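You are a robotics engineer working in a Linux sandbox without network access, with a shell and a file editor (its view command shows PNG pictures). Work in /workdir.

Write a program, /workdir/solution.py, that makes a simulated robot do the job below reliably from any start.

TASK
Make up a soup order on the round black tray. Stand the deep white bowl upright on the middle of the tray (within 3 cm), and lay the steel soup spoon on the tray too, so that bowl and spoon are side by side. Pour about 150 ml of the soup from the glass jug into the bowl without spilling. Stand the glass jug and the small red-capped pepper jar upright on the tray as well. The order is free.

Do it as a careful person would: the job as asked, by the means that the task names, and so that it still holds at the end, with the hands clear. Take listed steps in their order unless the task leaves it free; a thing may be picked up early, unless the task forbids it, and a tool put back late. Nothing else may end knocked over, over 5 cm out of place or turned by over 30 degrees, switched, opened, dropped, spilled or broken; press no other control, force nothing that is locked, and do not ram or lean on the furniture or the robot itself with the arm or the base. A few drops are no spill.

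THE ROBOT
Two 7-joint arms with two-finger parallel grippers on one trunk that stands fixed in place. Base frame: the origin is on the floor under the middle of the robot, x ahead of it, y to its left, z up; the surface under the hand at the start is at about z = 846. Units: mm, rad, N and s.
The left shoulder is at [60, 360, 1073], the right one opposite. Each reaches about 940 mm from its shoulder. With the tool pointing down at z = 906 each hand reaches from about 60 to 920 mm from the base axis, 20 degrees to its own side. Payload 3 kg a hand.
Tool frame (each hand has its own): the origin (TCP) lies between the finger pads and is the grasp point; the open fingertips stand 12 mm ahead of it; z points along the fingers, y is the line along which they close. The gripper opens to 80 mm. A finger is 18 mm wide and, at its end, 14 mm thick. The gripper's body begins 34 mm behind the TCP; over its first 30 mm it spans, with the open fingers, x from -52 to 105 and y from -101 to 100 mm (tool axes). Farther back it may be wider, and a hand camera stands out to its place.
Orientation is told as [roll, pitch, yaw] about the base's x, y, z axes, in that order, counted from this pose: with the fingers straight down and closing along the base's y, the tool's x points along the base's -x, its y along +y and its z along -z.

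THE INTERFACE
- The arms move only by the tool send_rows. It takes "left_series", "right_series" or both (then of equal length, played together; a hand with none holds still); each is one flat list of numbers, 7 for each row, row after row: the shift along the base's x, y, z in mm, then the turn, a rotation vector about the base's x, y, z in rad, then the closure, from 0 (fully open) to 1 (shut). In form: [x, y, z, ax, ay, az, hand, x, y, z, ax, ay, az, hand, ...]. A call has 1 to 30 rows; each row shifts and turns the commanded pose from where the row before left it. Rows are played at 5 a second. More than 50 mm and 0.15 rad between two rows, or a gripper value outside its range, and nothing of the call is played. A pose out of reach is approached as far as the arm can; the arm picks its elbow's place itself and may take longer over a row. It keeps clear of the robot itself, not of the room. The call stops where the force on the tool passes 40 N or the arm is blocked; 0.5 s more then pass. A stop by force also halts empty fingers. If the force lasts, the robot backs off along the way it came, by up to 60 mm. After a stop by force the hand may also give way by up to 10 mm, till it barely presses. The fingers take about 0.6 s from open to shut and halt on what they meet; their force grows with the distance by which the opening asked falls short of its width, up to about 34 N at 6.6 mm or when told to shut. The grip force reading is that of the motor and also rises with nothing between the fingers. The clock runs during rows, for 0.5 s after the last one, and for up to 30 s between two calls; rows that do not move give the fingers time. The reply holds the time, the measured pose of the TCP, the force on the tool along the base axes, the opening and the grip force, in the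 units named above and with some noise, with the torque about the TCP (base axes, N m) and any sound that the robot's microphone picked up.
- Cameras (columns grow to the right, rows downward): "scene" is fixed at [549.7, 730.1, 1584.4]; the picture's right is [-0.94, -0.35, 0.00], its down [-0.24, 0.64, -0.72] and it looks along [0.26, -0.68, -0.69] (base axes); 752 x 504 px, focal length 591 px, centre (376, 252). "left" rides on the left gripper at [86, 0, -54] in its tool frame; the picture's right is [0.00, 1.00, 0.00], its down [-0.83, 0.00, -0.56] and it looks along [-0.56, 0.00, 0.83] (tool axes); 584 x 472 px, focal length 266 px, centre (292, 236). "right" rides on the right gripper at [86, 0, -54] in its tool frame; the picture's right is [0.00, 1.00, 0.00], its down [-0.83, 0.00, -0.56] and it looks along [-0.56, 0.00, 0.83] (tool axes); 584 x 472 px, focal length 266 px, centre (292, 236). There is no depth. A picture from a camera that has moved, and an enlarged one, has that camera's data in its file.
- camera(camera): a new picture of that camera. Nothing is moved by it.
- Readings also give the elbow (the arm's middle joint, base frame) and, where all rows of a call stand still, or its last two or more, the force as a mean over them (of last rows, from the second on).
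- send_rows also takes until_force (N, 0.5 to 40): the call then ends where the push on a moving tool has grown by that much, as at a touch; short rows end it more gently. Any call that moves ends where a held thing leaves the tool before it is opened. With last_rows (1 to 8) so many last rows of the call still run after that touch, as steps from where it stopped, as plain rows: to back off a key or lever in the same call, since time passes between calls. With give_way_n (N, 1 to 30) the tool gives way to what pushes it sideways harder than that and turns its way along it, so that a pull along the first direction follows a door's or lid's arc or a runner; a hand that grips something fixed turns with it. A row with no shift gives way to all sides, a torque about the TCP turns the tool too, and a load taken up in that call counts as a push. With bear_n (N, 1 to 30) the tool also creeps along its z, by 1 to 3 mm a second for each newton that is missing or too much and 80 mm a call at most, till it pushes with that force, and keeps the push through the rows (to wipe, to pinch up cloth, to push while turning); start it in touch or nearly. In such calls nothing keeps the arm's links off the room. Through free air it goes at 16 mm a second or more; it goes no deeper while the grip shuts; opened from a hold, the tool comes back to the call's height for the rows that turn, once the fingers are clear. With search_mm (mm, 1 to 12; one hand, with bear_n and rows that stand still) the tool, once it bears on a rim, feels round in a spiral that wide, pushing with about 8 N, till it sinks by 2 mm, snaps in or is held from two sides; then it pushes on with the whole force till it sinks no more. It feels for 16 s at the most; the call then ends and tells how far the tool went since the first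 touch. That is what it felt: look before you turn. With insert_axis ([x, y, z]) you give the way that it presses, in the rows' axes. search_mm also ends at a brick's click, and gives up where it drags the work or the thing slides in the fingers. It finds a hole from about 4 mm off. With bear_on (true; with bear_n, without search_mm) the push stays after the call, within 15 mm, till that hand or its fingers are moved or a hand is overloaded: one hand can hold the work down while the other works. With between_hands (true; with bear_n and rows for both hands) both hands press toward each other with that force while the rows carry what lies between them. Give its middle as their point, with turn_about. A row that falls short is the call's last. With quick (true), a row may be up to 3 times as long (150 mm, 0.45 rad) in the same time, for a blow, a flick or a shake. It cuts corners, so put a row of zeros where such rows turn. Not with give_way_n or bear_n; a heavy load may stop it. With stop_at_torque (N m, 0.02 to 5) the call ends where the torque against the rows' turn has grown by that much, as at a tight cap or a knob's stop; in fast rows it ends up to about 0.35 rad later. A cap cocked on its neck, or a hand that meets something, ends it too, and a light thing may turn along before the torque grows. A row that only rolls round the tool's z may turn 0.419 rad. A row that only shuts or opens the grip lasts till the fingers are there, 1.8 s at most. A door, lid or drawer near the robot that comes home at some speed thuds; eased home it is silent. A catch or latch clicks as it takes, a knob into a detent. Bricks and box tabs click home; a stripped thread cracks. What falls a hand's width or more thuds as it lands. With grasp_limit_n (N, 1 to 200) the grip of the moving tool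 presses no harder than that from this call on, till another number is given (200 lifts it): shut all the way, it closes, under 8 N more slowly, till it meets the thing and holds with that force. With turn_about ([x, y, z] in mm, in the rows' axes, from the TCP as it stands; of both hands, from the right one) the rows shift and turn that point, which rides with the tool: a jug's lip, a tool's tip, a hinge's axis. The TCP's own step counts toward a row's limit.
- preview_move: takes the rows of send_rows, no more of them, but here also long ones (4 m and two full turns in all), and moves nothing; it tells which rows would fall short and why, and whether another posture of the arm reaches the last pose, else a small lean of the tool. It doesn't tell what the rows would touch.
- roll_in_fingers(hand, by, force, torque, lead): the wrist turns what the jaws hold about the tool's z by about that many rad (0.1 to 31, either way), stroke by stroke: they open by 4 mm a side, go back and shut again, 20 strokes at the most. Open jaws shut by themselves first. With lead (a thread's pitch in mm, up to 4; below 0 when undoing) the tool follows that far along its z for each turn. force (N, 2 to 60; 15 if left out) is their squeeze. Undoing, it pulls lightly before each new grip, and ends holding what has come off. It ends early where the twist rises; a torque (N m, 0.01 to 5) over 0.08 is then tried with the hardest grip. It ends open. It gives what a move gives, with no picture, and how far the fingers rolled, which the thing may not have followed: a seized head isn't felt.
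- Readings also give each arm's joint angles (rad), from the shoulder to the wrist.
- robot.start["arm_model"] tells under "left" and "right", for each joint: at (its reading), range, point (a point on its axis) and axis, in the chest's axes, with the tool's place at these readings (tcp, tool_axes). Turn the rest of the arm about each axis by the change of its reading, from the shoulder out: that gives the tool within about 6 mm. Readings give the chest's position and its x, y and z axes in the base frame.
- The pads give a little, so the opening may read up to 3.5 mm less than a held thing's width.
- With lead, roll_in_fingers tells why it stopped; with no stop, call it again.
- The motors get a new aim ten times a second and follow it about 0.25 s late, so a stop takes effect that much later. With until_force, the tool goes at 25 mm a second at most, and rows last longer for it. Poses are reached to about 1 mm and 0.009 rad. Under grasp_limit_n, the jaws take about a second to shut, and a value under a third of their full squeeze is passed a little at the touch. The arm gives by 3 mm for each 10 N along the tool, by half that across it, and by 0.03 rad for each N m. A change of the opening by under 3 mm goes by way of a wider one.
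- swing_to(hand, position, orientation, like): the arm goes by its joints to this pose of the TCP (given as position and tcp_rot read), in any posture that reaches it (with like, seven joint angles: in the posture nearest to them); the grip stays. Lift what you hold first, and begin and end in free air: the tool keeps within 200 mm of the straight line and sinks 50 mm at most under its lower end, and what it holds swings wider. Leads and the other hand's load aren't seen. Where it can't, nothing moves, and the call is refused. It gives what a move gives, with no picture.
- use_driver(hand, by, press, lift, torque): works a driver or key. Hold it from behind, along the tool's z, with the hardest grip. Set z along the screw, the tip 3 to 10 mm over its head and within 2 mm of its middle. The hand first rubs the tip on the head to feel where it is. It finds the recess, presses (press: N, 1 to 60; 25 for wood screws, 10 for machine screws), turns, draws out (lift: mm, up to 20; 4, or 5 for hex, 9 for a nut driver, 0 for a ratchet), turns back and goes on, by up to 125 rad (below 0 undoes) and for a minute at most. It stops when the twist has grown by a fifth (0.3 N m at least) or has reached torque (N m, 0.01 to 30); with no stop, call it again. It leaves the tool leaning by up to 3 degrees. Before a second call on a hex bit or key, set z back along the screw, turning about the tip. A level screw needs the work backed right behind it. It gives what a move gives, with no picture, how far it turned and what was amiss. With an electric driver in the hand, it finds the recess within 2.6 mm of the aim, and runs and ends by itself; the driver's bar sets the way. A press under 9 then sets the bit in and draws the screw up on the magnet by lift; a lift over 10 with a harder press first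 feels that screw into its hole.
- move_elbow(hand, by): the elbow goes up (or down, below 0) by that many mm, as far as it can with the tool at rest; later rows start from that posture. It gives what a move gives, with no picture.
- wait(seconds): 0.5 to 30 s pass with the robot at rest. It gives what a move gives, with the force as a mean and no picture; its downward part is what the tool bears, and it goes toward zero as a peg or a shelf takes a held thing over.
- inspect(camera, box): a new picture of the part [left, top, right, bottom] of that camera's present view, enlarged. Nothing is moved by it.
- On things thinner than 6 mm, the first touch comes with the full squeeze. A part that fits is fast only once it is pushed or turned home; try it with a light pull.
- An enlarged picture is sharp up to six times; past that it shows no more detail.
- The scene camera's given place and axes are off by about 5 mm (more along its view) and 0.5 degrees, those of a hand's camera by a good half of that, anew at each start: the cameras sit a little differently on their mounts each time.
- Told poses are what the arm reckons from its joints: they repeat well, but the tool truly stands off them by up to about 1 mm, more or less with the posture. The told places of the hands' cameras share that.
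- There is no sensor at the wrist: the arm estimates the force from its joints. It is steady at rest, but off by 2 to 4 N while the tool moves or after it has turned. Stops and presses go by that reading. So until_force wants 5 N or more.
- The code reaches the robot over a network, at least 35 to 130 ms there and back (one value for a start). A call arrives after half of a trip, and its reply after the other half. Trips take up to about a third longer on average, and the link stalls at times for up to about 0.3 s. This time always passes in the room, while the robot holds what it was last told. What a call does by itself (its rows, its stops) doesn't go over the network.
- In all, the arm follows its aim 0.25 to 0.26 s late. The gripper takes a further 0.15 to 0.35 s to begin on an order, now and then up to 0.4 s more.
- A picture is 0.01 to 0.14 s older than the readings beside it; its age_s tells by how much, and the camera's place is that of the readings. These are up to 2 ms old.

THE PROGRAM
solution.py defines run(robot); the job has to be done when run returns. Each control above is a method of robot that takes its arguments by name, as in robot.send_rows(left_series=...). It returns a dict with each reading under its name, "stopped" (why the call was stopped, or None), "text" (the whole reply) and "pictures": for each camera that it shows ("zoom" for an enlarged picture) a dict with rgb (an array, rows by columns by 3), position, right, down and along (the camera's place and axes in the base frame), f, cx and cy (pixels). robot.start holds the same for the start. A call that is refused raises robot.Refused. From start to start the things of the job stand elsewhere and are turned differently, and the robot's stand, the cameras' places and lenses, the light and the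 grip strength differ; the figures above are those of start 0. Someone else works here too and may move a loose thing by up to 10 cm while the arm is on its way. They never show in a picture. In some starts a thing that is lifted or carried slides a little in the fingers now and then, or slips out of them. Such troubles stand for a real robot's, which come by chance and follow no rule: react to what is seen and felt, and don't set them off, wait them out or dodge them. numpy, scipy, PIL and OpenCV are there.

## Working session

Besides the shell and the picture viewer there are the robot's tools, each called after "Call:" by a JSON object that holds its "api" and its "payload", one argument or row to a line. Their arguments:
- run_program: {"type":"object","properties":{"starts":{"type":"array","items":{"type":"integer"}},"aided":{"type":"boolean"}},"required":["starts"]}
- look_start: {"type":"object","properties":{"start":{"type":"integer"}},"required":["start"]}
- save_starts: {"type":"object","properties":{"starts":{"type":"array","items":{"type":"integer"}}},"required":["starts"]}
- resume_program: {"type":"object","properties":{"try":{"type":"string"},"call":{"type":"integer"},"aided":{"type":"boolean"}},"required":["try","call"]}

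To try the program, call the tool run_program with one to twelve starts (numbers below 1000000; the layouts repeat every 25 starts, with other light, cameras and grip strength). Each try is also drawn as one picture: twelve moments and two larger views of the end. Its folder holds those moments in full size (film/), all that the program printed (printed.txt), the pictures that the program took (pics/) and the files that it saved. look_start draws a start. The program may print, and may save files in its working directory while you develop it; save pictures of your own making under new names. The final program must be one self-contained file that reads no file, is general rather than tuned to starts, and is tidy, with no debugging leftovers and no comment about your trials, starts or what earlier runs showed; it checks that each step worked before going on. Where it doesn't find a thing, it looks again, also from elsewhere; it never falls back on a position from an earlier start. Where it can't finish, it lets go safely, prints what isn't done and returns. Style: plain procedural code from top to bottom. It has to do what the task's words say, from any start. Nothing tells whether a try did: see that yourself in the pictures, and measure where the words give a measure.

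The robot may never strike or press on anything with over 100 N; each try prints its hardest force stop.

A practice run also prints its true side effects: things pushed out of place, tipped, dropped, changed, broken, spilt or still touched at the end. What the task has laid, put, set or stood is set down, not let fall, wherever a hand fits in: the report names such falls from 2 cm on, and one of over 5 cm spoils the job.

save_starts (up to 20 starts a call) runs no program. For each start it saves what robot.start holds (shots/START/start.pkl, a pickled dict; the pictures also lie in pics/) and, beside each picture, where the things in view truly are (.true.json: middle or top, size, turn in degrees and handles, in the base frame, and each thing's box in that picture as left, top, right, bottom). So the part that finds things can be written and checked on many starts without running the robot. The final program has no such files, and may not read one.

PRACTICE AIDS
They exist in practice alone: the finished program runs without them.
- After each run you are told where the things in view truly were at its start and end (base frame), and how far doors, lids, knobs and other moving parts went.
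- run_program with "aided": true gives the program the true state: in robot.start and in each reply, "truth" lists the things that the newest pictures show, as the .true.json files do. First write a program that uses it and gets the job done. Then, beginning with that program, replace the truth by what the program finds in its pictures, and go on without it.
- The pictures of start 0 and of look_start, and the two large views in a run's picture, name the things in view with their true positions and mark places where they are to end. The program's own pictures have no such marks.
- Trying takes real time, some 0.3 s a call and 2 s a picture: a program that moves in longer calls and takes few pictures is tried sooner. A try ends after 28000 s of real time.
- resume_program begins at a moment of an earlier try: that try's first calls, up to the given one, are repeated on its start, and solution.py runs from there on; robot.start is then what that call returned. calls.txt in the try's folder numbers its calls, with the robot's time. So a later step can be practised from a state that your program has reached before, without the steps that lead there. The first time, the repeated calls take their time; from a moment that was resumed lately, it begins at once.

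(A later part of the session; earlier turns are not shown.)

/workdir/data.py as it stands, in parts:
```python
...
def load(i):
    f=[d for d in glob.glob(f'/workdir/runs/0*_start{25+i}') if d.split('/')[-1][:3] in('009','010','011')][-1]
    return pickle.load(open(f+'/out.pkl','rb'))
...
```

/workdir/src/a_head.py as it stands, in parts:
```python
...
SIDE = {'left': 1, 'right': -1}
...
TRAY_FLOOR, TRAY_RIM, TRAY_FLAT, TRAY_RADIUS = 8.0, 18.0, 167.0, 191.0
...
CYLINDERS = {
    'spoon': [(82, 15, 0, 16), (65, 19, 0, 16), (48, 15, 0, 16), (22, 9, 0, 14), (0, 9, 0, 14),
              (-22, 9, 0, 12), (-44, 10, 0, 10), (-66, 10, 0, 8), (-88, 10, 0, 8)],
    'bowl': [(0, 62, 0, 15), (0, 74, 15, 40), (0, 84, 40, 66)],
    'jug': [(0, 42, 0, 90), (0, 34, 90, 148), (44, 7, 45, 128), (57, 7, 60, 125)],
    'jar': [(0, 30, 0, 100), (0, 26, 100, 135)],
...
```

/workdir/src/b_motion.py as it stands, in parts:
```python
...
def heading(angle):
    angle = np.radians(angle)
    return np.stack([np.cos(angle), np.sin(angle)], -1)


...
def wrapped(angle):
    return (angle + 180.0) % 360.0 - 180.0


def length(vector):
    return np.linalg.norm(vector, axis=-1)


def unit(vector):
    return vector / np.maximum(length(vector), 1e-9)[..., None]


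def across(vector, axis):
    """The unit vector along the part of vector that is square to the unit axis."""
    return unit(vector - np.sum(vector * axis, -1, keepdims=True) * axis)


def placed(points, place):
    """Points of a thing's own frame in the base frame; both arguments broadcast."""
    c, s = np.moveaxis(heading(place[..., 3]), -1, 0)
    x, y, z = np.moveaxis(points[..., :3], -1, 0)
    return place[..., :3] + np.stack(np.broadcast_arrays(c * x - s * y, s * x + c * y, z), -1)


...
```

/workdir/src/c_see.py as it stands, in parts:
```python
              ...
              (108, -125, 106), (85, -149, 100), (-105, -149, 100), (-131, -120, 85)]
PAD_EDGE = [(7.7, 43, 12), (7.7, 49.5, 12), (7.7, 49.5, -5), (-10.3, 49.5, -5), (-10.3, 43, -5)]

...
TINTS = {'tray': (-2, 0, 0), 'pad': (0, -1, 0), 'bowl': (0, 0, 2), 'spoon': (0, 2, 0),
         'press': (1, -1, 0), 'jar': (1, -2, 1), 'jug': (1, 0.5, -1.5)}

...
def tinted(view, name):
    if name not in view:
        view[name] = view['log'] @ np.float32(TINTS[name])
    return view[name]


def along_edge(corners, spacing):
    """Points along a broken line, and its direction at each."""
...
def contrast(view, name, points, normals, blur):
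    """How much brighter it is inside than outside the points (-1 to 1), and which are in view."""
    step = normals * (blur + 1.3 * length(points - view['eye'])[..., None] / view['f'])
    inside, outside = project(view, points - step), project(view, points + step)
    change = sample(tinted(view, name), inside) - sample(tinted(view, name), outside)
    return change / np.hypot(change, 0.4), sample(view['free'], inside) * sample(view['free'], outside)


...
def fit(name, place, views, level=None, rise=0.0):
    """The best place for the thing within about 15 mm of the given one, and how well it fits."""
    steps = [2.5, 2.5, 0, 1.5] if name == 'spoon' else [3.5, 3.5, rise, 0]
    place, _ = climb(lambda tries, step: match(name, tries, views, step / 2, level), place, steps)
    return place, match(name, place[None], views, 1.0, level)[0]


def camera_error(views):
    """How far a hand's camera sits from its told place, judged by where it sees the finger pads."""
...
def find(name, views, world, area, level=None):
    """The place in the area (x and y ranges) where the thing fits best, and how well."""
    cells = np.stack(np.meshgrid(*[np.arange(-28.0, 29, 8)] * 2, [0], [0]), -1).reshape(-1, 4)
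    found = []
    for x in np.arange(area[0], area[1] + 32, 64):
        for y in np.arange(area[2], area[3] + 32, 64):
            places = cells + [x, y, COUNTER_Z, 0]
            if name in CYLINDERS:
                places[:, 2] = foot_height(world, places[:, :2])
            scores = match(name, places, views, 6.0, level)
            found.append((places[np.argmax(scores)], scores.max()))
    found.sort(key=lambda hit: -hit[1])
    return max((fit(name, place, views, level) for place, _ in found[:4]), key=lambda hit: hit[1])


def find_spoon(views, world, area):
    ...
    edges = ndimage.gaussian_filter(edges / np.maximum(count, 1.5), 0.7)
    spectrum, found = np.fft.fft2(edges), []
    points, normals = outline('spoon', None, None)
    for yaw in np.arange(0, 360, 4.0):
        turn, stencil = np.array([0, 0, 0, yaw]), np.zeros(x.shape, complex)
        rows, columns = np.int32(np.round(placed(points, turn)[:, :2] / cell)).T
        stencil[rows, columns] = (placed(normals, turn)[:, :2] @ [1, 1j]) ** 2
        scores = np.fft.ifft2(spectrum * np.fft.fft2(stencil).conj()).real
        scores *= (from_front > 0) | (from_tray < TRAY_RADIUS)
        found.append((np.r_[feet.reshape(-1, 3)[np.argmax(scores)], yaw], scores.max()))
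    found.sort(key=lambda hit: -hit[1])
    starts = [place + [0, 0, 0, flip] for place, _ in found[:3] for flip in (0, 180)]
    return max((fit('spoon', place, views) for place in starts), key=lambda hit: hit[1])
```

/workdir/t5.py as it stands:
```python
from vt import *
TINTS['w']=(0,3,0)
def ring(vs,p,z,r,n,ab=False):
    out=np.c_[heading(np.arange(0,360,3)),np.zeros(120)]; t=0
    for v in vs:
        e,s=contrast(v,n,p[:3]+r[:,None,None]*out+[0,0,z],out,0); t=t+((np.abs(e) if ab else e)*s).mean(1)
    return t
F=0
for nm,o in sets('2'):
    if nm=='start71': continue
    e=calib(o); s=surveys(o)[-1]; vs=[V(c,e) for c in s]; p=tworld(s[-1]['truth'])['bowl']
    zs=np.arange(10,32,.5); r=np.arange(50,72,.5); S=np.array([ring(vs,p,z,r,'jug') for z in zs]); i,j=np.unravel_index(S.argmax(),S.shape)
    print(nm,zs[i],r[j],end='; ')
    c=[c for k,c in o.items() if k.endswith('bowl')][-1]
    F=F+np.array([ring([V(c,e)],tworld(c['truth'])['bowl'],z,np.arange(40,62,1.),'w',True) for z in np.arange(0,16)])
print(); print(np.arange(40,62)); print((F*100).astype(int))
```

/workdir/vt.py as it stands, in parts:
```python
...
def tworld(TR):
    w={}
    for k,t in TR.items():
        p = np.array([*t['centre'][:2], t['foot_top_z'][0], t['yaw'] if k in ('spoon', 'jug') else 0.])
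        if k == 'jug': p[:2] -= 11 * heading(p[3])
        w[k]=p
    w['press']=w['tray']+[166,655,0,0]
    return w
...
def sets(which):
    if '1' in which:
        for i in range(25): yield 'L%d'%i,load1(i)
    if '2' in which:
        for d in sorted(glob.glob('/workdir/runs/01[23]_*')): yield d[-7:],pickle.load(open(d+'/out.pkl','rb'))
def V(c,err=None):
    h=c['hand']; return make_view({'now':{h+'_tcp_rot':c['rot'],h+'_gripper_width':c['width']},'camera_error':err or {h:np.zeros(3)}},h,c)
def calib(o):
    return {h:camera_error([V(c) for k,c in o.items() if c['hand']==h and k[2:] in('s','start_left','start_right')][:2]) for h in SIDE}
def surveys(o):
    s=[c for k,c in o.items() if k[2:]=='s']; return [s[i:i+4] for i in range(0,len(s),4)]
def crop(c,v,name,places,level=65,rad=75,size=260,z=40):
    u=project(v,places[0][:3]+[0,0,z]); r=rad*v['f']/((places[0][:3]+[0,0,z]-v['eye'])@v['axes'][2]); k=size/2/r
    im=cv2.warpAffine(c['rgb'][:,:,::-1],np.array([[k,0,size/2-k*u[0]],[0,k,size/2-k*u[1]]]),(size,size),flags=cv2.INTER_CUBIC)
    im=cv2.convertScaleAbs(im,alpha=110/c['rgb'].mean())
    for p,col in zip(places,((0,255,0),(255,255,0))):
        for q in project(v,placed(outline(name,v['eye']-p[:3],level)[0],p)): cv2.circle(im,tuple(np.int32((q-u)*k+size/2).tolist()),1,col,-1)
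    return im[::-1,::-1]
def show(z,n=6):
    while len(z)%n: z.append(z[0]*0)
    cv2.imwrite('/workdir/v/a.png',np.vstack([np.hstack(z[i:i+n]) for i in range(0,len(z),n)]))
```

```bash
cd /workdir; sed -i 's/zs=np.arange(10,32,.5); r=np.arange(50,72,.5)/zs=np.arange(20,52,.5); r=np.arange(60,78,.5)/; s/np.arange(40,62,1.)/np.arange(50,72,1.)/; s/np.arange(0,16)/np.arange(0,32,2)/; s/np.arange(40,62)/np.arange(50,72)/' t5.py; python t5.py; python - <<'E'
from vt import *
o=pickle.load(open('runs/013_start64/out.pkl','rb')); e=calib(o); S=surveys(o); z=[]
for c in (S[-2][1],S[-2][3],S[-1][1],S[-1][3]): z.append(crop(c,V(c,e),'bowl',[tworld(c['truth'])['bowl']],rad=100,size=400))
show(z,4)
E
```

```text
start50 36.5 67.5; start51 34.5 69.5; start52 33.5 69.5; start55 31.5 70.0; start56 39.5 67.0; start58 42.0 65.5; start60 43.5 65.5; start62 36.0 69.0; start64 33.0 69.5; start65 35.5 69.5; start68 34.5 69.0; start69 35.5 69.5; start72 48.0 64.0; start74 36.5 69.0; 
[50 51 52 53 54 55 56 57 58 59 60 61 62 63 64 65 66 67 68 69 70 71]
[[167 181 205 209 215 229 261 305 331 328 317 302 294 291 285 272 264 256 246 235 228 216]
 [166 176 187 205 224 222 234 265 309 336 337 328 311 301 298 286 277 269 257 245 230 219]
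 [167 174 183 198 205 228 243 238 266 314 347 343 334 317 307 302 293 282 272 258 240 223]
 [173 179 189 198 204 215 220 238 247 260 312 351 354 347 327 315 309 300 286 266 252 240]
 [187 189 188 188 196 201 212 222 231 252 284 321 363 357 353 336 331 314 300 283 262 247]
 [185 186 188 189 192 203 206 217 228 241 255 283 335 365 366 365 342 331 316 296 280 258]
 [188 190 193 195 199 204 210 217 223 234 247 262 283 342 376 374 370 346 333 314 294 279]
 [200 198 201 205 208 213 218 219 221 229 240 254 266 285 346 381 382 373 346 330 315 295]
 [210 215 215 218 220 220 223 222 222 228 236 249 259 269 283 349 397 392 380 341 325 316]
 [214 226 230 233 232 226 225 230 231 230 236 246 256 265 276 297 353 399 390 380 348 330]
 [214 227 240 247 243 239 235 237 238 239 241 247 254 266 278 284 297 347 399 399 393 362]
 [206 221 238 248 258 255 250 248 251 252 254 254 258 258 267 293 302 316 361 412 407 388]
 [217 220 228 250 264 271 272 271 266 267 264 257 249 264 299 324 310 299 299 331 386 382]
 [235 235 238 243 264 278 288 295 287 280 274 276 290 303 314 311 268 249 249 266 316 380]
 [236 254 258 259 269 287 300 308 313 311 306 313 310 300 281 247 220 222 238 248 268 320]
 [223 251 272 290 299 304 315 321 334 339 326 300 271 263 249 225 211 220 232 247 256 275]]
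```

View /workdir/v/a.png

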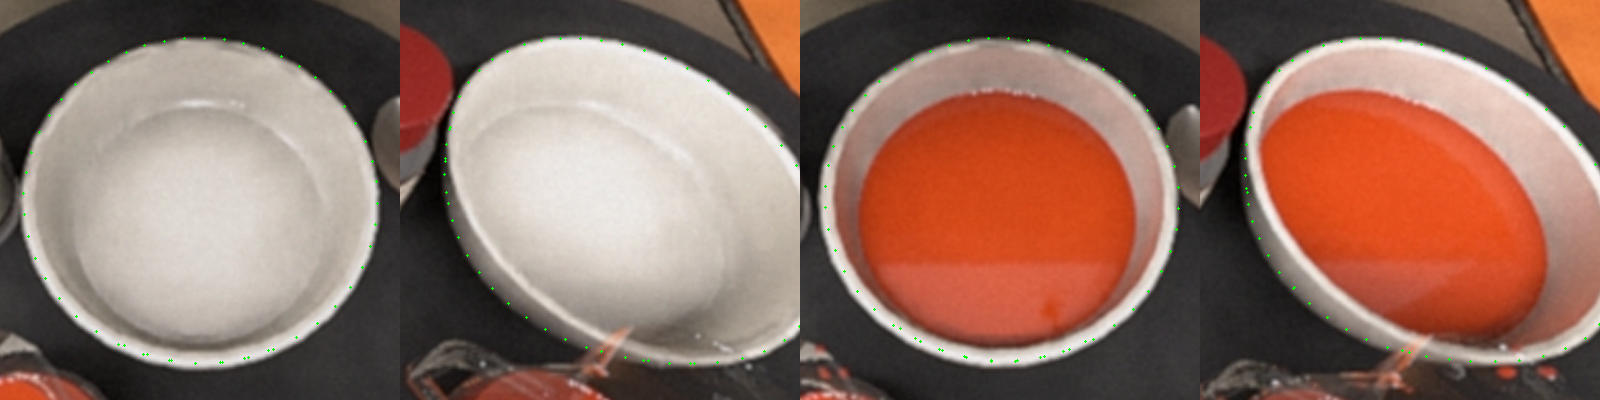

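```bash
cd /workdir; python - <<'E'
s=open('src/c_see.py').read()
s=s.replace("'jug': (1, 0.5, -1.5)}","'jug': (1, 0.5, -1.5), 'handle': (0, 4, 4)}")
s=s.replace("PAD_EDGE =","HANDLE_PATH = [(38, 0, 124), (50, 0, 123), (58, 0, 112), (58, 0, 68), (48, 0, 52)]\nPAD_EDGE =")
s=s.replace('''        scores *= (from_front > 0) | (from_tray < TRAY_RADIUS)
''','''        scores *= (from_front > 0) & (y > area[2]) | (from_tray < TRAY_RADIUS)
''')
s=s.replace('''    found.sort(key=lambda hit: -hit[1])
    starts = [place + [0, 0, 0, flip] for place, _ in found[:3] for flip in (0, 180)]
''','''    peaks = [hit for i, hit in enumerate(found) if found[i - 1][1] < hit[1] >= found[i - 89][1]]
    peaks.sort(key=lambda hit: -hit[1])
    starts = [place + [0, 0, 0, flip] for place, _ in peaks[:3] or found[:1] for flip in (0, 180)]
''')
s+='''

def handle_scores(jug, view, yaws):
    """For each yaw, how clearly the two edges of the glass handle show there."""
    points, along = along_edge(HANDLE_PATH, 3)
    places = np.c_[np.tile(jug[:3], (len(yaws), 1)), yaws][:, None]
    points, along = placed(points, places), placed(along, places * [0, 0, 0, 1])
    sight = unit(points - view['eye'])
    sideways, shown = unit(np.cross(along, sight)), length(np.cross(along, sight))
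    lines = []
    for offset in np.arange(-6, 6.1, 0.5):
        edge, seen = contrast(view, 'handle', points + offset * sideways, sideways, 0.1)
        lengthwise, _ = contrast(view, 'handle', points + offset * sideways, across(along, sight), 0.1)
        lines.append(np.mean((np.abs(edge) - np.abs(lengthwise)) * seen * shown, 1))
    return np.minimum(lines[:-16], lines[16:]).max(0)
'''
open('src/c_see.py','w').write(s)
E
cat > t6.py <<'E'
from vt import *
Y=np.arange(0,360,3.);R=[]
for nm,o in sets('12'):
    e=calib(o); cs=[c for k,c in o.items() if k[2:]=='jz']
    if not cs: continue
    vs=[V(c,e) for c in cs]; w=tworld(cs[0]['truth']); p,q=fit('jug',w['jug'],vs,66)
    S=np.array([handle_scores(p,v,Y) for v in vs]); s=S.mean(0); b=Y[s.argmax()]
    sec=s[np.abs(wrapped(Y-b))>20].max()
    R.append([wrapped(b-w['jug'][3]),100*s.max(),100*sec,*(p-w['jug'])[:2]])
    if s.max()<1.6*sec or abs(R[-1][0])>5: print(nm,np.array(R[-1]),S[:,s.argmax()]*100,S.max(1)*100)
R=np.array(R); print(R.mean(0),R.std(0),R.min(0),R.max(0))
E
time python t6.py
```

```text
L0 [ 1.  10.7  6.7 -1.2 -1.2] [ 7.1 12.6 12.5] [11.3 12.6 12.5]
L1 [-2.  11.1  7.6 -0.4  1.2] [11.5  8.9 13. ] [14.2  8.9 14. ]
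L2 [-2.  13.1  9.2  0.   0.3] [19.   7.4 12.9] [19.8 10.7 14.2]
L4 [-7.  11.7  6.6  0.9 -2.3] [11.5  8.1 15.6] [13.5 10.8 15.6]
L11 [-3.   9.8  6.3  0.5  0.9] [13.5  5.9 10. ] [15.8  7.7 11.6]
L14 [-3.  11.2  7.7  0.   1.2] [19.5  5.8  8.3] [19.5  5.9 12.2]
L15 [ 1.   9.8  6.6 -0.9  0. ] [12.7  9.4  7.4] [16.9  9.4 14.4]
L16 [ 1.  11.6  9.8 -2.6  0.9] [14.   5.7 15.1] [26.7  7.6 15.9]
L22 [ 2.  10.6  7.5  0.   1.4] [ 9.6 12.6  9.6] [20.7 12.6 17.6]
L24 [ 1.  10.2  8.   1.2  0.4] [ 9.3 10.5 10.8] [19.  10.5 16.2]
start56 [ 0.  14.7  9.3  0.   1.2] [10.  13.3 20.8] [14.8 13.3 21.1]
start68 [ 0.  10.4  9.8 -1.4  0.3] [ 5.3 11.7 14.1] [22.2 11.7 15.1]
start72 [ 1.  11.4  7.3 -0.4 -2.6] [ 8.3 14.1 11.9] [14.9 14.1 13.8]
[-0.3 12.4  6.7 -0.4 -0.3] [1.8 1.9 1.3 1.  1.2] [-7.   9.4  4.5 -2.6 -3.3] [ 3.  16.2  9.8  1.2  1.4]
real	0m11.246s
user	0m10.462s
sys	0m0.868s
```

```bash
cd /workdir; cat > t6.py <<'E'
from vt import *
import vt
Y=np.arange(0,360,3.);D=[]
for nm,o in sets('12'):
    e=calib(o); cs=[c for k,c in o.items() if k[2:]=='jz']
    if not cs: continue
    vs=[V(c,e) for c in cs]; w=tworld(cs[0]['truth']); p,q=fit('jug',w['jug'],vs,66)
    for v in vs: v['h0']=tinted(v,'handle').copy(); del v['log'],v['jug']
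    D.append((nm,vs,p,w['jug'][3]))
def ev(tag,g=1):
    R=[]
    for nm,vs,p,t in D:
        for v in vs: v['handle']=v['h0']*g
        S=np.array([handle_scores(p,v,Y) for v in vs]); near=np.abs(wrapped(Y-t))<12; far=np.abs(wrapped(Y-t))>22; r=[]
        for s in (S.mean(0),np.exp(np.log(np.maximum(S,.01)).mean(0)),S.min(0)): r.append(100*s[near].max()/s[far].max())
        R.append(r+[1000*S.mean(0)[near].max()])
    R=np.array(R); print(tag,np.median(R,0),np.sort(R,0)[:3].T.ravel()[:9],flush=True)
ev('base')
for g in (.5,2,4): ev(f'g{g}',g)
B=np.array(HANDLE_PATH,float)
for i in range(5):
    for j in (0,2):
        for d in (-3,3):
            P=B.copy(); P[i,j]+=d*(1 if j==0 else 1.5); HANDLE_PATH[:]=P.tolist(); ev(f'{i} {j} {d}',2)
E
time python t6.py
```

```text
base [186.3 223.7 281.7 117.4] [105.6 118.6 128.  143.1 160.6 163.7 136.  137.  142.1]
g0.5 [236.  281.5 425.5 123.6] [116.1 128.2 131.2 178.9 196.7 216.9 165.4 198.8 201.7]
g2 [146.5 163.7 186.6 102.2] [ 74.5  92.8 100.7  77.4 104.4 113.4  74.4  92.2 108.5]
g4 [108.4 116.5 125.2  73.1] [56.9 74.8 76.  60.7 75.3 76.9 45.4 58.4 67.2]
0 0 -3 [152.9 181.  206.9 100.3] [ 88.8  91.3 100.5 107.9 115.1 117.7  90.4 116.8 131.3]
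0 0 3 [137.2 154.9 177.2 102.2] [ 79.9  99.9 100.8  79.6 102.2 108.4  73.9 102.9 107.2]
0 2 -3 [136.1 162.5 182.   98.9] [ 97.   99.7 105.  105.4 113.8 114.6  78.8 107.3 113. ]
0 2 3 [141.  155.1 182.2  95.2] [ 89.2  92.2  93.7  92.4  94.8 116.6  55.1  85.1  99. ]
1 0 -3 [150.4 172.5 199.7 101.5] [ 86.  102.7 104.7 103.8 106.4 110.3  51.5 111.8 118.5]
1 0 3 [133.1 154.4 162.9  98.7] [ 90.4  90.9 102.1 100.5 107.2 116.3  99.2 106.7 114.3]
1 2 -3 [152.4 178.7 202.6 102.7] [ 97.5 102.8 111.9 100.4 107.6 109.1  81.6 108.9 116. ]
1 2 3 [137.3 157.8 174.2  91.9] [ 90.6  92.3  92.7  82.7  97.1 106.5  65.  102.5 107.2]
2 0 -3 [138.5 159.3 178.8  95.1] [ 83.6  96.  100.6  95.2  99.8 106.2  57.1  91.2  92.4]
2 0 3 [144.  169.8 164.4  98.4] [ 88.6  91.1  91.5  79.4  88.  112.1  56.1 101.9 107.9]
2 2 -3 [144.3 166.3 207.5 106.7] [ 83.6  96.2 111.6  95.6  98.6 123.2  58.8  93.4 116.6]
2 2 3 [143.1 155.  168.  107.2] [ 93.8  96.6  98.6  98.9 102.6 113.6  70.9 119.6 127.3]
3 0 -3 [132.2 143.  163.   96.3] [ 70.2  74.7  90.8  85.6  87.8 102.   73.   85.4  91.7]
3 0 3 [155.5 169.3 179.  106.6] [103.9 109.6 118.6 112.3 123.2 125.6  98.6 103.7 120. ]
3 2 -3 [148.9 163.9 190.3 103. ] [ 85.1  96.  112.1  86.8 106.4 126.   93.7 102.3 112.9]
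3 2 3 [139.4 168.3 183.2  99.9] [ 79.9  89.6  94.1  84.   92.7 103.5  89.4  93.8 106.4]
4 0 -3 [146.9 171.7 199.8 104.6] [ 94.9 101.2 108.  105.  111.7 114.8  83.2 122.5 124. ]
4 0 3 [132.6 149.6 162.5  94. ] [65.5 90.7 91.8 69.8 92.9 93.3 73.8 92.5 94.9]
4 2 -3 [142.6 156.4 181.4  95.8] [ 72.5  97.2  98.8  78.3  97.1 100.3  85.5  90.8 106.8]
4 2 3 [144.4 156.2 176.5 104.7] [ 94.9  95.9 110.1  98.3 104.3 110.9  93.8 103.  107.4]
real	1m52.693s
user	1m51.482s
sys	0m1.368s
```

```bash
cd /workdir; sed -i '/^ev(.base.)/,$d' t6.py; cat >> t6.py <<'E'
def val(P):
    HANDLE_PATH[:]=P.tolist()
    return np.mean([np.mean([handle_scores(p,v,t+np.array([-2,0,2.])) for v in vs],0).max() for nm,vs,p,t in D])
ev('start',.4)
B=np.array([(36,0,123),(48,0,120),(58,0,110),(60,0,64),(46,0,48)],float); best=val(B)
for d in (2,2,1,1):
    for i in range(5):
        for j in (0,2):
            if j==0 and i in(0,4): continue
            for s in (-d,d):
                P=B.copy(); P[i,j]+=s; v=val(P)
                if v>best: B,best=P,v
print(B,best); val(B)
for g in (.15,.25,.4,.6): ev(g,g)
E
time python t6.py
```

```text
start [243.7 285.1 442.5 122. ] [119.7 123.8 138.7 176.4 183.8 210.9 163.9 178.  232.6]
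[[ 36.   0. 122.]
 [ 48.   0. 120.]
 [ 59.   0. 112.]
 [ 60.   0.  67.]
 [ 46.   0.  53.]] 0.15403353474847967
0.15 [248.8 271.7 823.   95.4] [    95.     146.1    156.8    126.4    141.8    153.6 -25034.4  -6902.8  -4997.7]
0.25 [266.7 304.4 687.9 120.7] [   115.2    160.6    163.2    156.8    184.1    184.4 -16289.  -15290.1 -14073.3]
0.4 [292.3 345.5 716.9 134.6] [   137.5    144.1    160.2    191.2    203.3    217.7 -10324.7  -5105.6  -3966.2]
0.6 [278.5 326.4 524.6 134.9] [  136.4   145.4   163.2   195.1   233.7   241.  -8429.5 -3034.1 -3032.8]
real	1m11.490s
user	1m10.321s
sys	0m1.279s
```

```bash
cd /workdir; sed -i "s/'handle': (0, 4, 4)/'handle': (0, 2.2, 2.2)/; s/^HANDLE_PATH = .*/HANDLE_PATH = [(36, 0, 122), (48, 0, 120), (59, 0, 112), (60, 0, 67), (46, 0, 53)]/" src/c_see.py
cat > t7.py <<'E'
from vt import *
R={}; rg=np.random.default_rng(0)
for nm,o in sets('2'):
    e=calib(o); last=None
    for k,c in o.items():
        n=k[2:]
        if n in CYLINDERS or (n=='held' and last=='bowl'):
            tag=n+('side' if abs(c['rot'][1])>1.4 else ''); last=n; held=n=='held'
            if held: n='bowl'
            v=V(c,e); t=tworld(c['truth'])[n]
            if length(t[:2]-c['tcp'][:2])>(110 if n=='bowl' else 70) or (n=='spoon' and length(t[:2]-c['tcp'][:2])>40): continue
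            p,q=fit(n,t+rg.normal(size=4)*[3,3,0,2*(n=='spoon')],[v],66,rise=2*held); d=p-t
            f=[fit(n,t+[*(rg.uniform(30,80)*heading(rg.uniform(0,360))),0,0],[v],66)[1] for _ in range(4)]
            R.setdefault(tag,[]).append([*d,100*q,100*max(f)])
for n in R: a=np.array(R[n]); print(n,len(a),a.mean(0),a.std(0)[:4],a.min(0),a.max(0))
for nm,o in sets('1'):
    e={h:camera_error([V(c) for k,c in o.items() if k[2:]=='start_'+h]) for h in SIDE}; e2=calib(o)
    cs=[c for k,c in o.items() if 'start' in k]; w=tworld(cs[0]['truth']); p,q=find('tray',[V(c,e) for c in cs],{},(500,900,-800,500))
    print(nm,(p-w['tray'])[:2],round(q,2),round(max(length(e[h]-e2[h]) for h in SIDE),1),end='; ')
E
time python t7.py
```

```text
spoon 16 [-2.3  0.2  0.  -0.1 64.2 22.1] [3.5 3.2 0.  0.5] [-10.7  -9.6   0.   -1.6  48.5   9.6] [ 3.4  4.7  0.   0.7 78.8 36. ]
bowl 15 [-0.6  0.2  0.   0.  88.1 27.5] [1.1 0.9 0.  0. ] [-2.6 -1.4  0.   0.  78.8 20.3] [ 1.2  1.5  0.   0.  95.2 35. ]
held 15 [-0.1  0.4  3.8  0.  71.8 35.7] [1.4 2.  2.8 0. ] [-2.5 -3.2 -0.3  0.  44.4 12.7] [ 2.9  4.9  9.5  0.  81.5 67.6]
jug 14 [ 0.5 -0.4  0.   0.  67.  21.4] [1.1 0.8 0.  0. ] [-1.8 -1.9  0.   0.  54.1 15. ] [ 3.   0.8  0.   0.  76.7 30.2]
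jar 24 [ 0.1 -0.3  0.   0.  84.1 23.1] [2.  0.9 0.  0. ] [-3.1 -3.4  0.   0.  49.   4.5] [ 7.9  1.   0.   0.  89.9 87.5]
jugside 14 [ 1.7  2.2  0.   0.  79.4 29.8] [1.2 1.7 0.  0. ] [-0.2 -1.8  0.   0.  72.1 11. ] [ 3.8  4.6  0.   0.  87.3 63.9]
L0 [ 0.  -2.6] 0.81 1.1; L1 [4.7 0.6] 0.83 0.3; L2 [0.9 1.5] 0.71 0.2; L3 [1.8 2.6] 0.81 0.1; L4 [ 3.  -2.4] 0.81 0.2; L5 [2.5 1.2] 0.88 0.1; L6 [2.8 0. ] 0.87 0.2; L7 [-1.1  1.1] 0.73 0.2; L8 [8.  0.7] 0.78 0.3; L9 [1.1 0.4] 0.83 0.2; L10 [2.9 2.1] 0.74 0.2; L11 [-0.4 -0.3] 0.86 0.0; L12 [ 4.3 -0.2] 0.84 0.2; L13 [-0.6 -1. ] 0.78 0.5; L14 [ 1.6 -1.4] 0.81 0.5; L15 [ 2.5 -1.1] 0.62 0.4; L16 [0.6 3. ] 0.85 1.5; L17 [4.5 2.7] 0.71 0.6; L18 [ 6.1 -1.3] 0.73 1.0; L19 [-1.1 -0.8] 0.81 0.2; L20 [2.1 1.2] 0.69 1.7; L21 [ 4.2 -2.9] 0.6 0.1; L22 [7.7 2.6] 0.75 0.2; L23 [ 1.6 -0.4] 0.79 0.1; L24 [1.4 0.2] 0.89 0.2; 
real	0m18.419s
user	0m17.873s
sys	0m0.659s
```

```bash
cd /workdir && ls && wc -l src/*.py && cat src/a_head.py src/b_motion.py
```

```text
data.py
ik.py
lg.sh
lib0.py
lib1.py
log.txt
m1.py
m2.py
m3.py
m4.py
m5.py
pics
runs
sheet.py
shots
solution.py
src
start0
t1.py
t2.py
t3.py
t4.py
t5.py
t6.py
t7.py
tplan.py
truth.py
v
vol.py
vt.py
worlds.pkl
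   57 src/a_head.py
  141 src/b_motion.py
  220 src/c_see.py
  274 src/d_plan.py
   77 src/dev_aided.py
  155 src/e_act.py
  924 total
"""Make up a soup order on the round tray.

The hands survey the counter, then bring spoon, bowl, jug and jar to their places on the
tray one at a time, surveying again after each. Last, the right hand pours, and the amount
is read from the soup's level in the jug.

Lengths are in mm and angles in degrees. A pose is [x, y, z, roll, pitch, yaw] of the TCP.
A thing's place is [x, y, z of its foot, yaw]; the yaw points to the spoon's head or to the
jug's handle.
"""
import cv2
import numpy as np
from scipy import ndimage
from scipy.spatial.transform import Rotation

# ---------------------------------------------------------------- the robot

SIDE = {'left': 1, 'right': -1}
TOOL_DOWN = np.diag([-1.0, 1.0, -1.0])
HOME = {hand: np.array([420.0, 520.0 * side, 1160, 0, 0, 0]) for hand, side in SIDE.items()}
HOME_JOINTS = [-0.42, -0.5, 0.0, 2.3, 0.0, 1.35, -0.42]
POUR_JOINTS = [-0.7, 0.1, 0.7, 2.3, 2.2, 1.0, 0.4]
CAMERA_ON_TOOL = np.array([86.0, 0.0, -54.0])
FULL_OPEN = 80.0
STAND_OFF = 50.0

# ---------------------------------------------------------------- the things

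COUNTER_Z = 850.0
TRAY_FLOOR, TRAY_RIM, TRAY_FLAT, TRAY_RADIUS = 8.0, 18.0, 167.0, 191.0
PORTION_ML = 150.0
NECK, LIP_RADIUS, JUG_HEIGHT = 111.0, 33.7, 148.0
SLICES = np.arange(5.25, JUG_HEIGHT, 0.5)
BORE = np.interp(SLICES, [5, 12, 49, 109, 148], [25, 36.5, 39, 27.3, 30.7])

# Upright cylinders that enclose each thing: offset along its yaw, radius, bottom, top.
CYLINDERS = {
    'spoon': [(82, 15, 0, 16), (65, 19, 0, 16), (48, 15, 0, 16), (22, 9, 0, 14), (0, 9, 0, 14),
              (-22, 9, 0, 12), (-44, 10, 0, 10), (-66, 10, 0, 8), (-88, 10, 0, 8)],
    'bowl': [(0, 62, 0, 15), (0, 74, 15, 40), (0, 84, 40, 66)],
    'jug': [(0, 42, 0, 90), (0, 34, 90, 148), (44, 7, 45, 128), (57, 7, 60, 125)],
    'jar': [(0, 30, 0, 100), (0, 26, 100, 135)],
}
OPENING = {'spoon': 38.0, 'bowl': 48.0, 'jug': FULL_OPEN, 'jar': FULL_OPEN}
HELD_WIDTH = {'spoon': (1.5, 20), 'bowl': (1.5, 16), 'jug': (56, 70), 'jar': (43, 57)}
CARRY_HEIGHT = {'spoon': 36.0, 'bowl': 44.0, 'jug': 32.0, 'jar': 32.0}

# The rest of the kitchen, from the foot of the sandwich press: x, y, z ranges, corner radius.
FURNITURE = [
    (-135, 135, -153, 153, 0, 118, 25),     # sandwich press
    (-195, -110, -115, 115, 0, 97, 35),     # its handle
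    (32, 245, -805, -494, 0, 220, 15),      # stack of plates
    (-170, 170, 255, 565, 0, 215, 0),       # toaster
    (220, 400, -1500, 1500, 0, 900, 0),     # wall and sockets
    (10, 400, -1500, 1500, 475, 900, 0),    # shelf
]
COUNTER_FRONT = -286.0


# ---------------------------------------------------------------- geometry

def heading(angle):
    angle = np.radians(angle)
    return np.stack([np.cos(angle), np.sin(angle)], -1)


def bearing(vector):
    return np.degrees(np.arctan2(vector[..., 1], vector[..., 0]))


def wrapped(angle):
    return (angle + 180.0) % 360.0 - 180.0


def length(vector):
    return np.linalg.norm(vector, axis=-1)


def unit(vector):
    return vector / np.maximum(length(vector), 1e-9)[..., None]


def across(vector, axis):
    """The unit vector along the part of vector that is square to the unit axis."""
    return unit(vector - np.sum(vector * axis, -1, keepdims=True) * axis)


def placed(points, place):
    """Points of a thing's own frame in the base frame; both arguments broadcast."""
    c, s = np.moveaxis(heading(place[..., 3]), -1, 0)
    x, y, z = np.moveaxis(points[..., :3], -1, 0)
    return place[..., :3] + np.stack(np.broadcast_arrays(c * x - s * y, s * x + c * y, z), -1)


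def turn_of(poses):
    return Rotation.from_euler('xyz', poses[..., 3:], degrees=True)


def tool_axes(poses):
    return turn_of(poses).as_matrix() @ TOOL_DOWN


def shifted(poses, shift):
    moved = np.array(poses, float)
    moved[..., :3] += shift
    return moved


def backed(poses, by):
    return shifted(poses, -by * tool_axes(poses)[..., 2])


def shoulder(hand):
    return np.array([60.0, 360.0 * SIDE[hand], 1073.0])


# ---------------------------------------------------------------- moving

def call(bot, control, **arguments):
    reply = getattr(bot['robot'], control)(**arguments)
    bot['now'].update(reply)
    return reply


def rows_through(bot, hand, poses):
    """The flat list of rows that takes the hand from where it is through the poses."""
    points = np.vstack([bot['now'][hand + '_position'], poses[:, :3]])
    turns = Rotation.from_euler(
        'xyz', np.vstack([bot['now'][hand + '_tcp_rot'], np.radians(poses[:, 3:])]))
    closure = np.full((len(poses), 1), 1 - bot['opening'][hand] / FULL_OPEN)
    rows = np.hstack([np.diff(points, axis=0), (turns[1:] * turns[:-1].inv()).as_rotvec(), closure])
    return rows.ravel().tolist()


def in_steps(corners, step, turn):
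    """The poses along the corners, at most so many mm and degrees apart."""
    poses = []
    for a, b in zip(corners, corners[1:]):
        count = max(1, length(b[:3] - a[:3]) / step, np.abs(b[3:] - a[3:]).sum() / turn)
        poses.extend(np.linspace(a, b, int(np.ceil(count)) + 1)[1:])
    return np.array(poses)


def move_hands(bot, ways, step=42.0, turn=7.0, **options):
    """Takes each hand through its list of poses. False where the move was stopped."""
    ways = {hand: in_steps([bot['aim'][hand], *way], step, turn) for hand, way in ways.items()}
    count = max(len(way) for way in ways.values())
    for part in np.array_split(np.arange(count), -(-count // 30)):
        poses = {hand: way[np.minimum(part, len(way) - 1)] for hand, way in ways.items()}
        series = {hand + '_series': rows_through(bot, hand, poses[hand]) for hand in ways}
        reply = call(bot, 'send_rows', **series, **options)
        for hand, way in poses.items():
            if reply['stopped']:
                turn_now = Rotation.from_euler('xyz', reply[hand + '_tcp_rot'])
                nearest = way[np.argmin((turn_of(way) * turn_now.inv()).magnitude())]
                bot['aim'][hand] = np.r_[reply[hand + '_position'], nearest[3:]]
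            else:
                bot['aim'][hand] = way[-1]
        if reply['stopped']:
            return False
    return True


def move(bot, hand, *poses, **options):
    return move_hands(bot, {hand: poses}, **options)


def in_reach(bot, hand, corners):
    poses = in_steps([bot['aim'][hand], *corners], 400.0, 100.0)
    try:
        reply = bot['robot'].preview_move(**{hand + '_series': rows_through(bot, hand, poses)})
    except bot['robot'].Refused:
        return False
    return 'fall short' not in reply['text']


def swing(bot, hand, pose, joints):
    try:
        reply = call(bot, 'swing_to', hand=hand, position=pose[:3].tolist(),
                     orientation=np.radians(pose[3:]).tolist(), like=joints)
    except bot['robot'].Refused:
        return False
    bot['aim'][hand] = pose
    if reply['stopped']:
        bot['aim'][hand] = np.r_[reply[hand + '_position'], np.degrees(reply[hand + '_tcp_rot'])]
    return not reply['stopped']


def set_fingers(bot, hand, opening):
    """Opens or shuts the fingers and gives the width at which they come to rest."""
    bot['opening'][hand] = opening
    call(bot, 'send_rows', **{hand + '_series': [0, 0, 0, 0, 0, 0, 1 - opening / FULL_OPEN]})
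    return bot['now'][hand + '_gripper_width']


def holds(bot, hand, name):
    least, most = HELD_WIDTH[name]
    return least < bot['now'][hand + '_gripper_width'] < most
```

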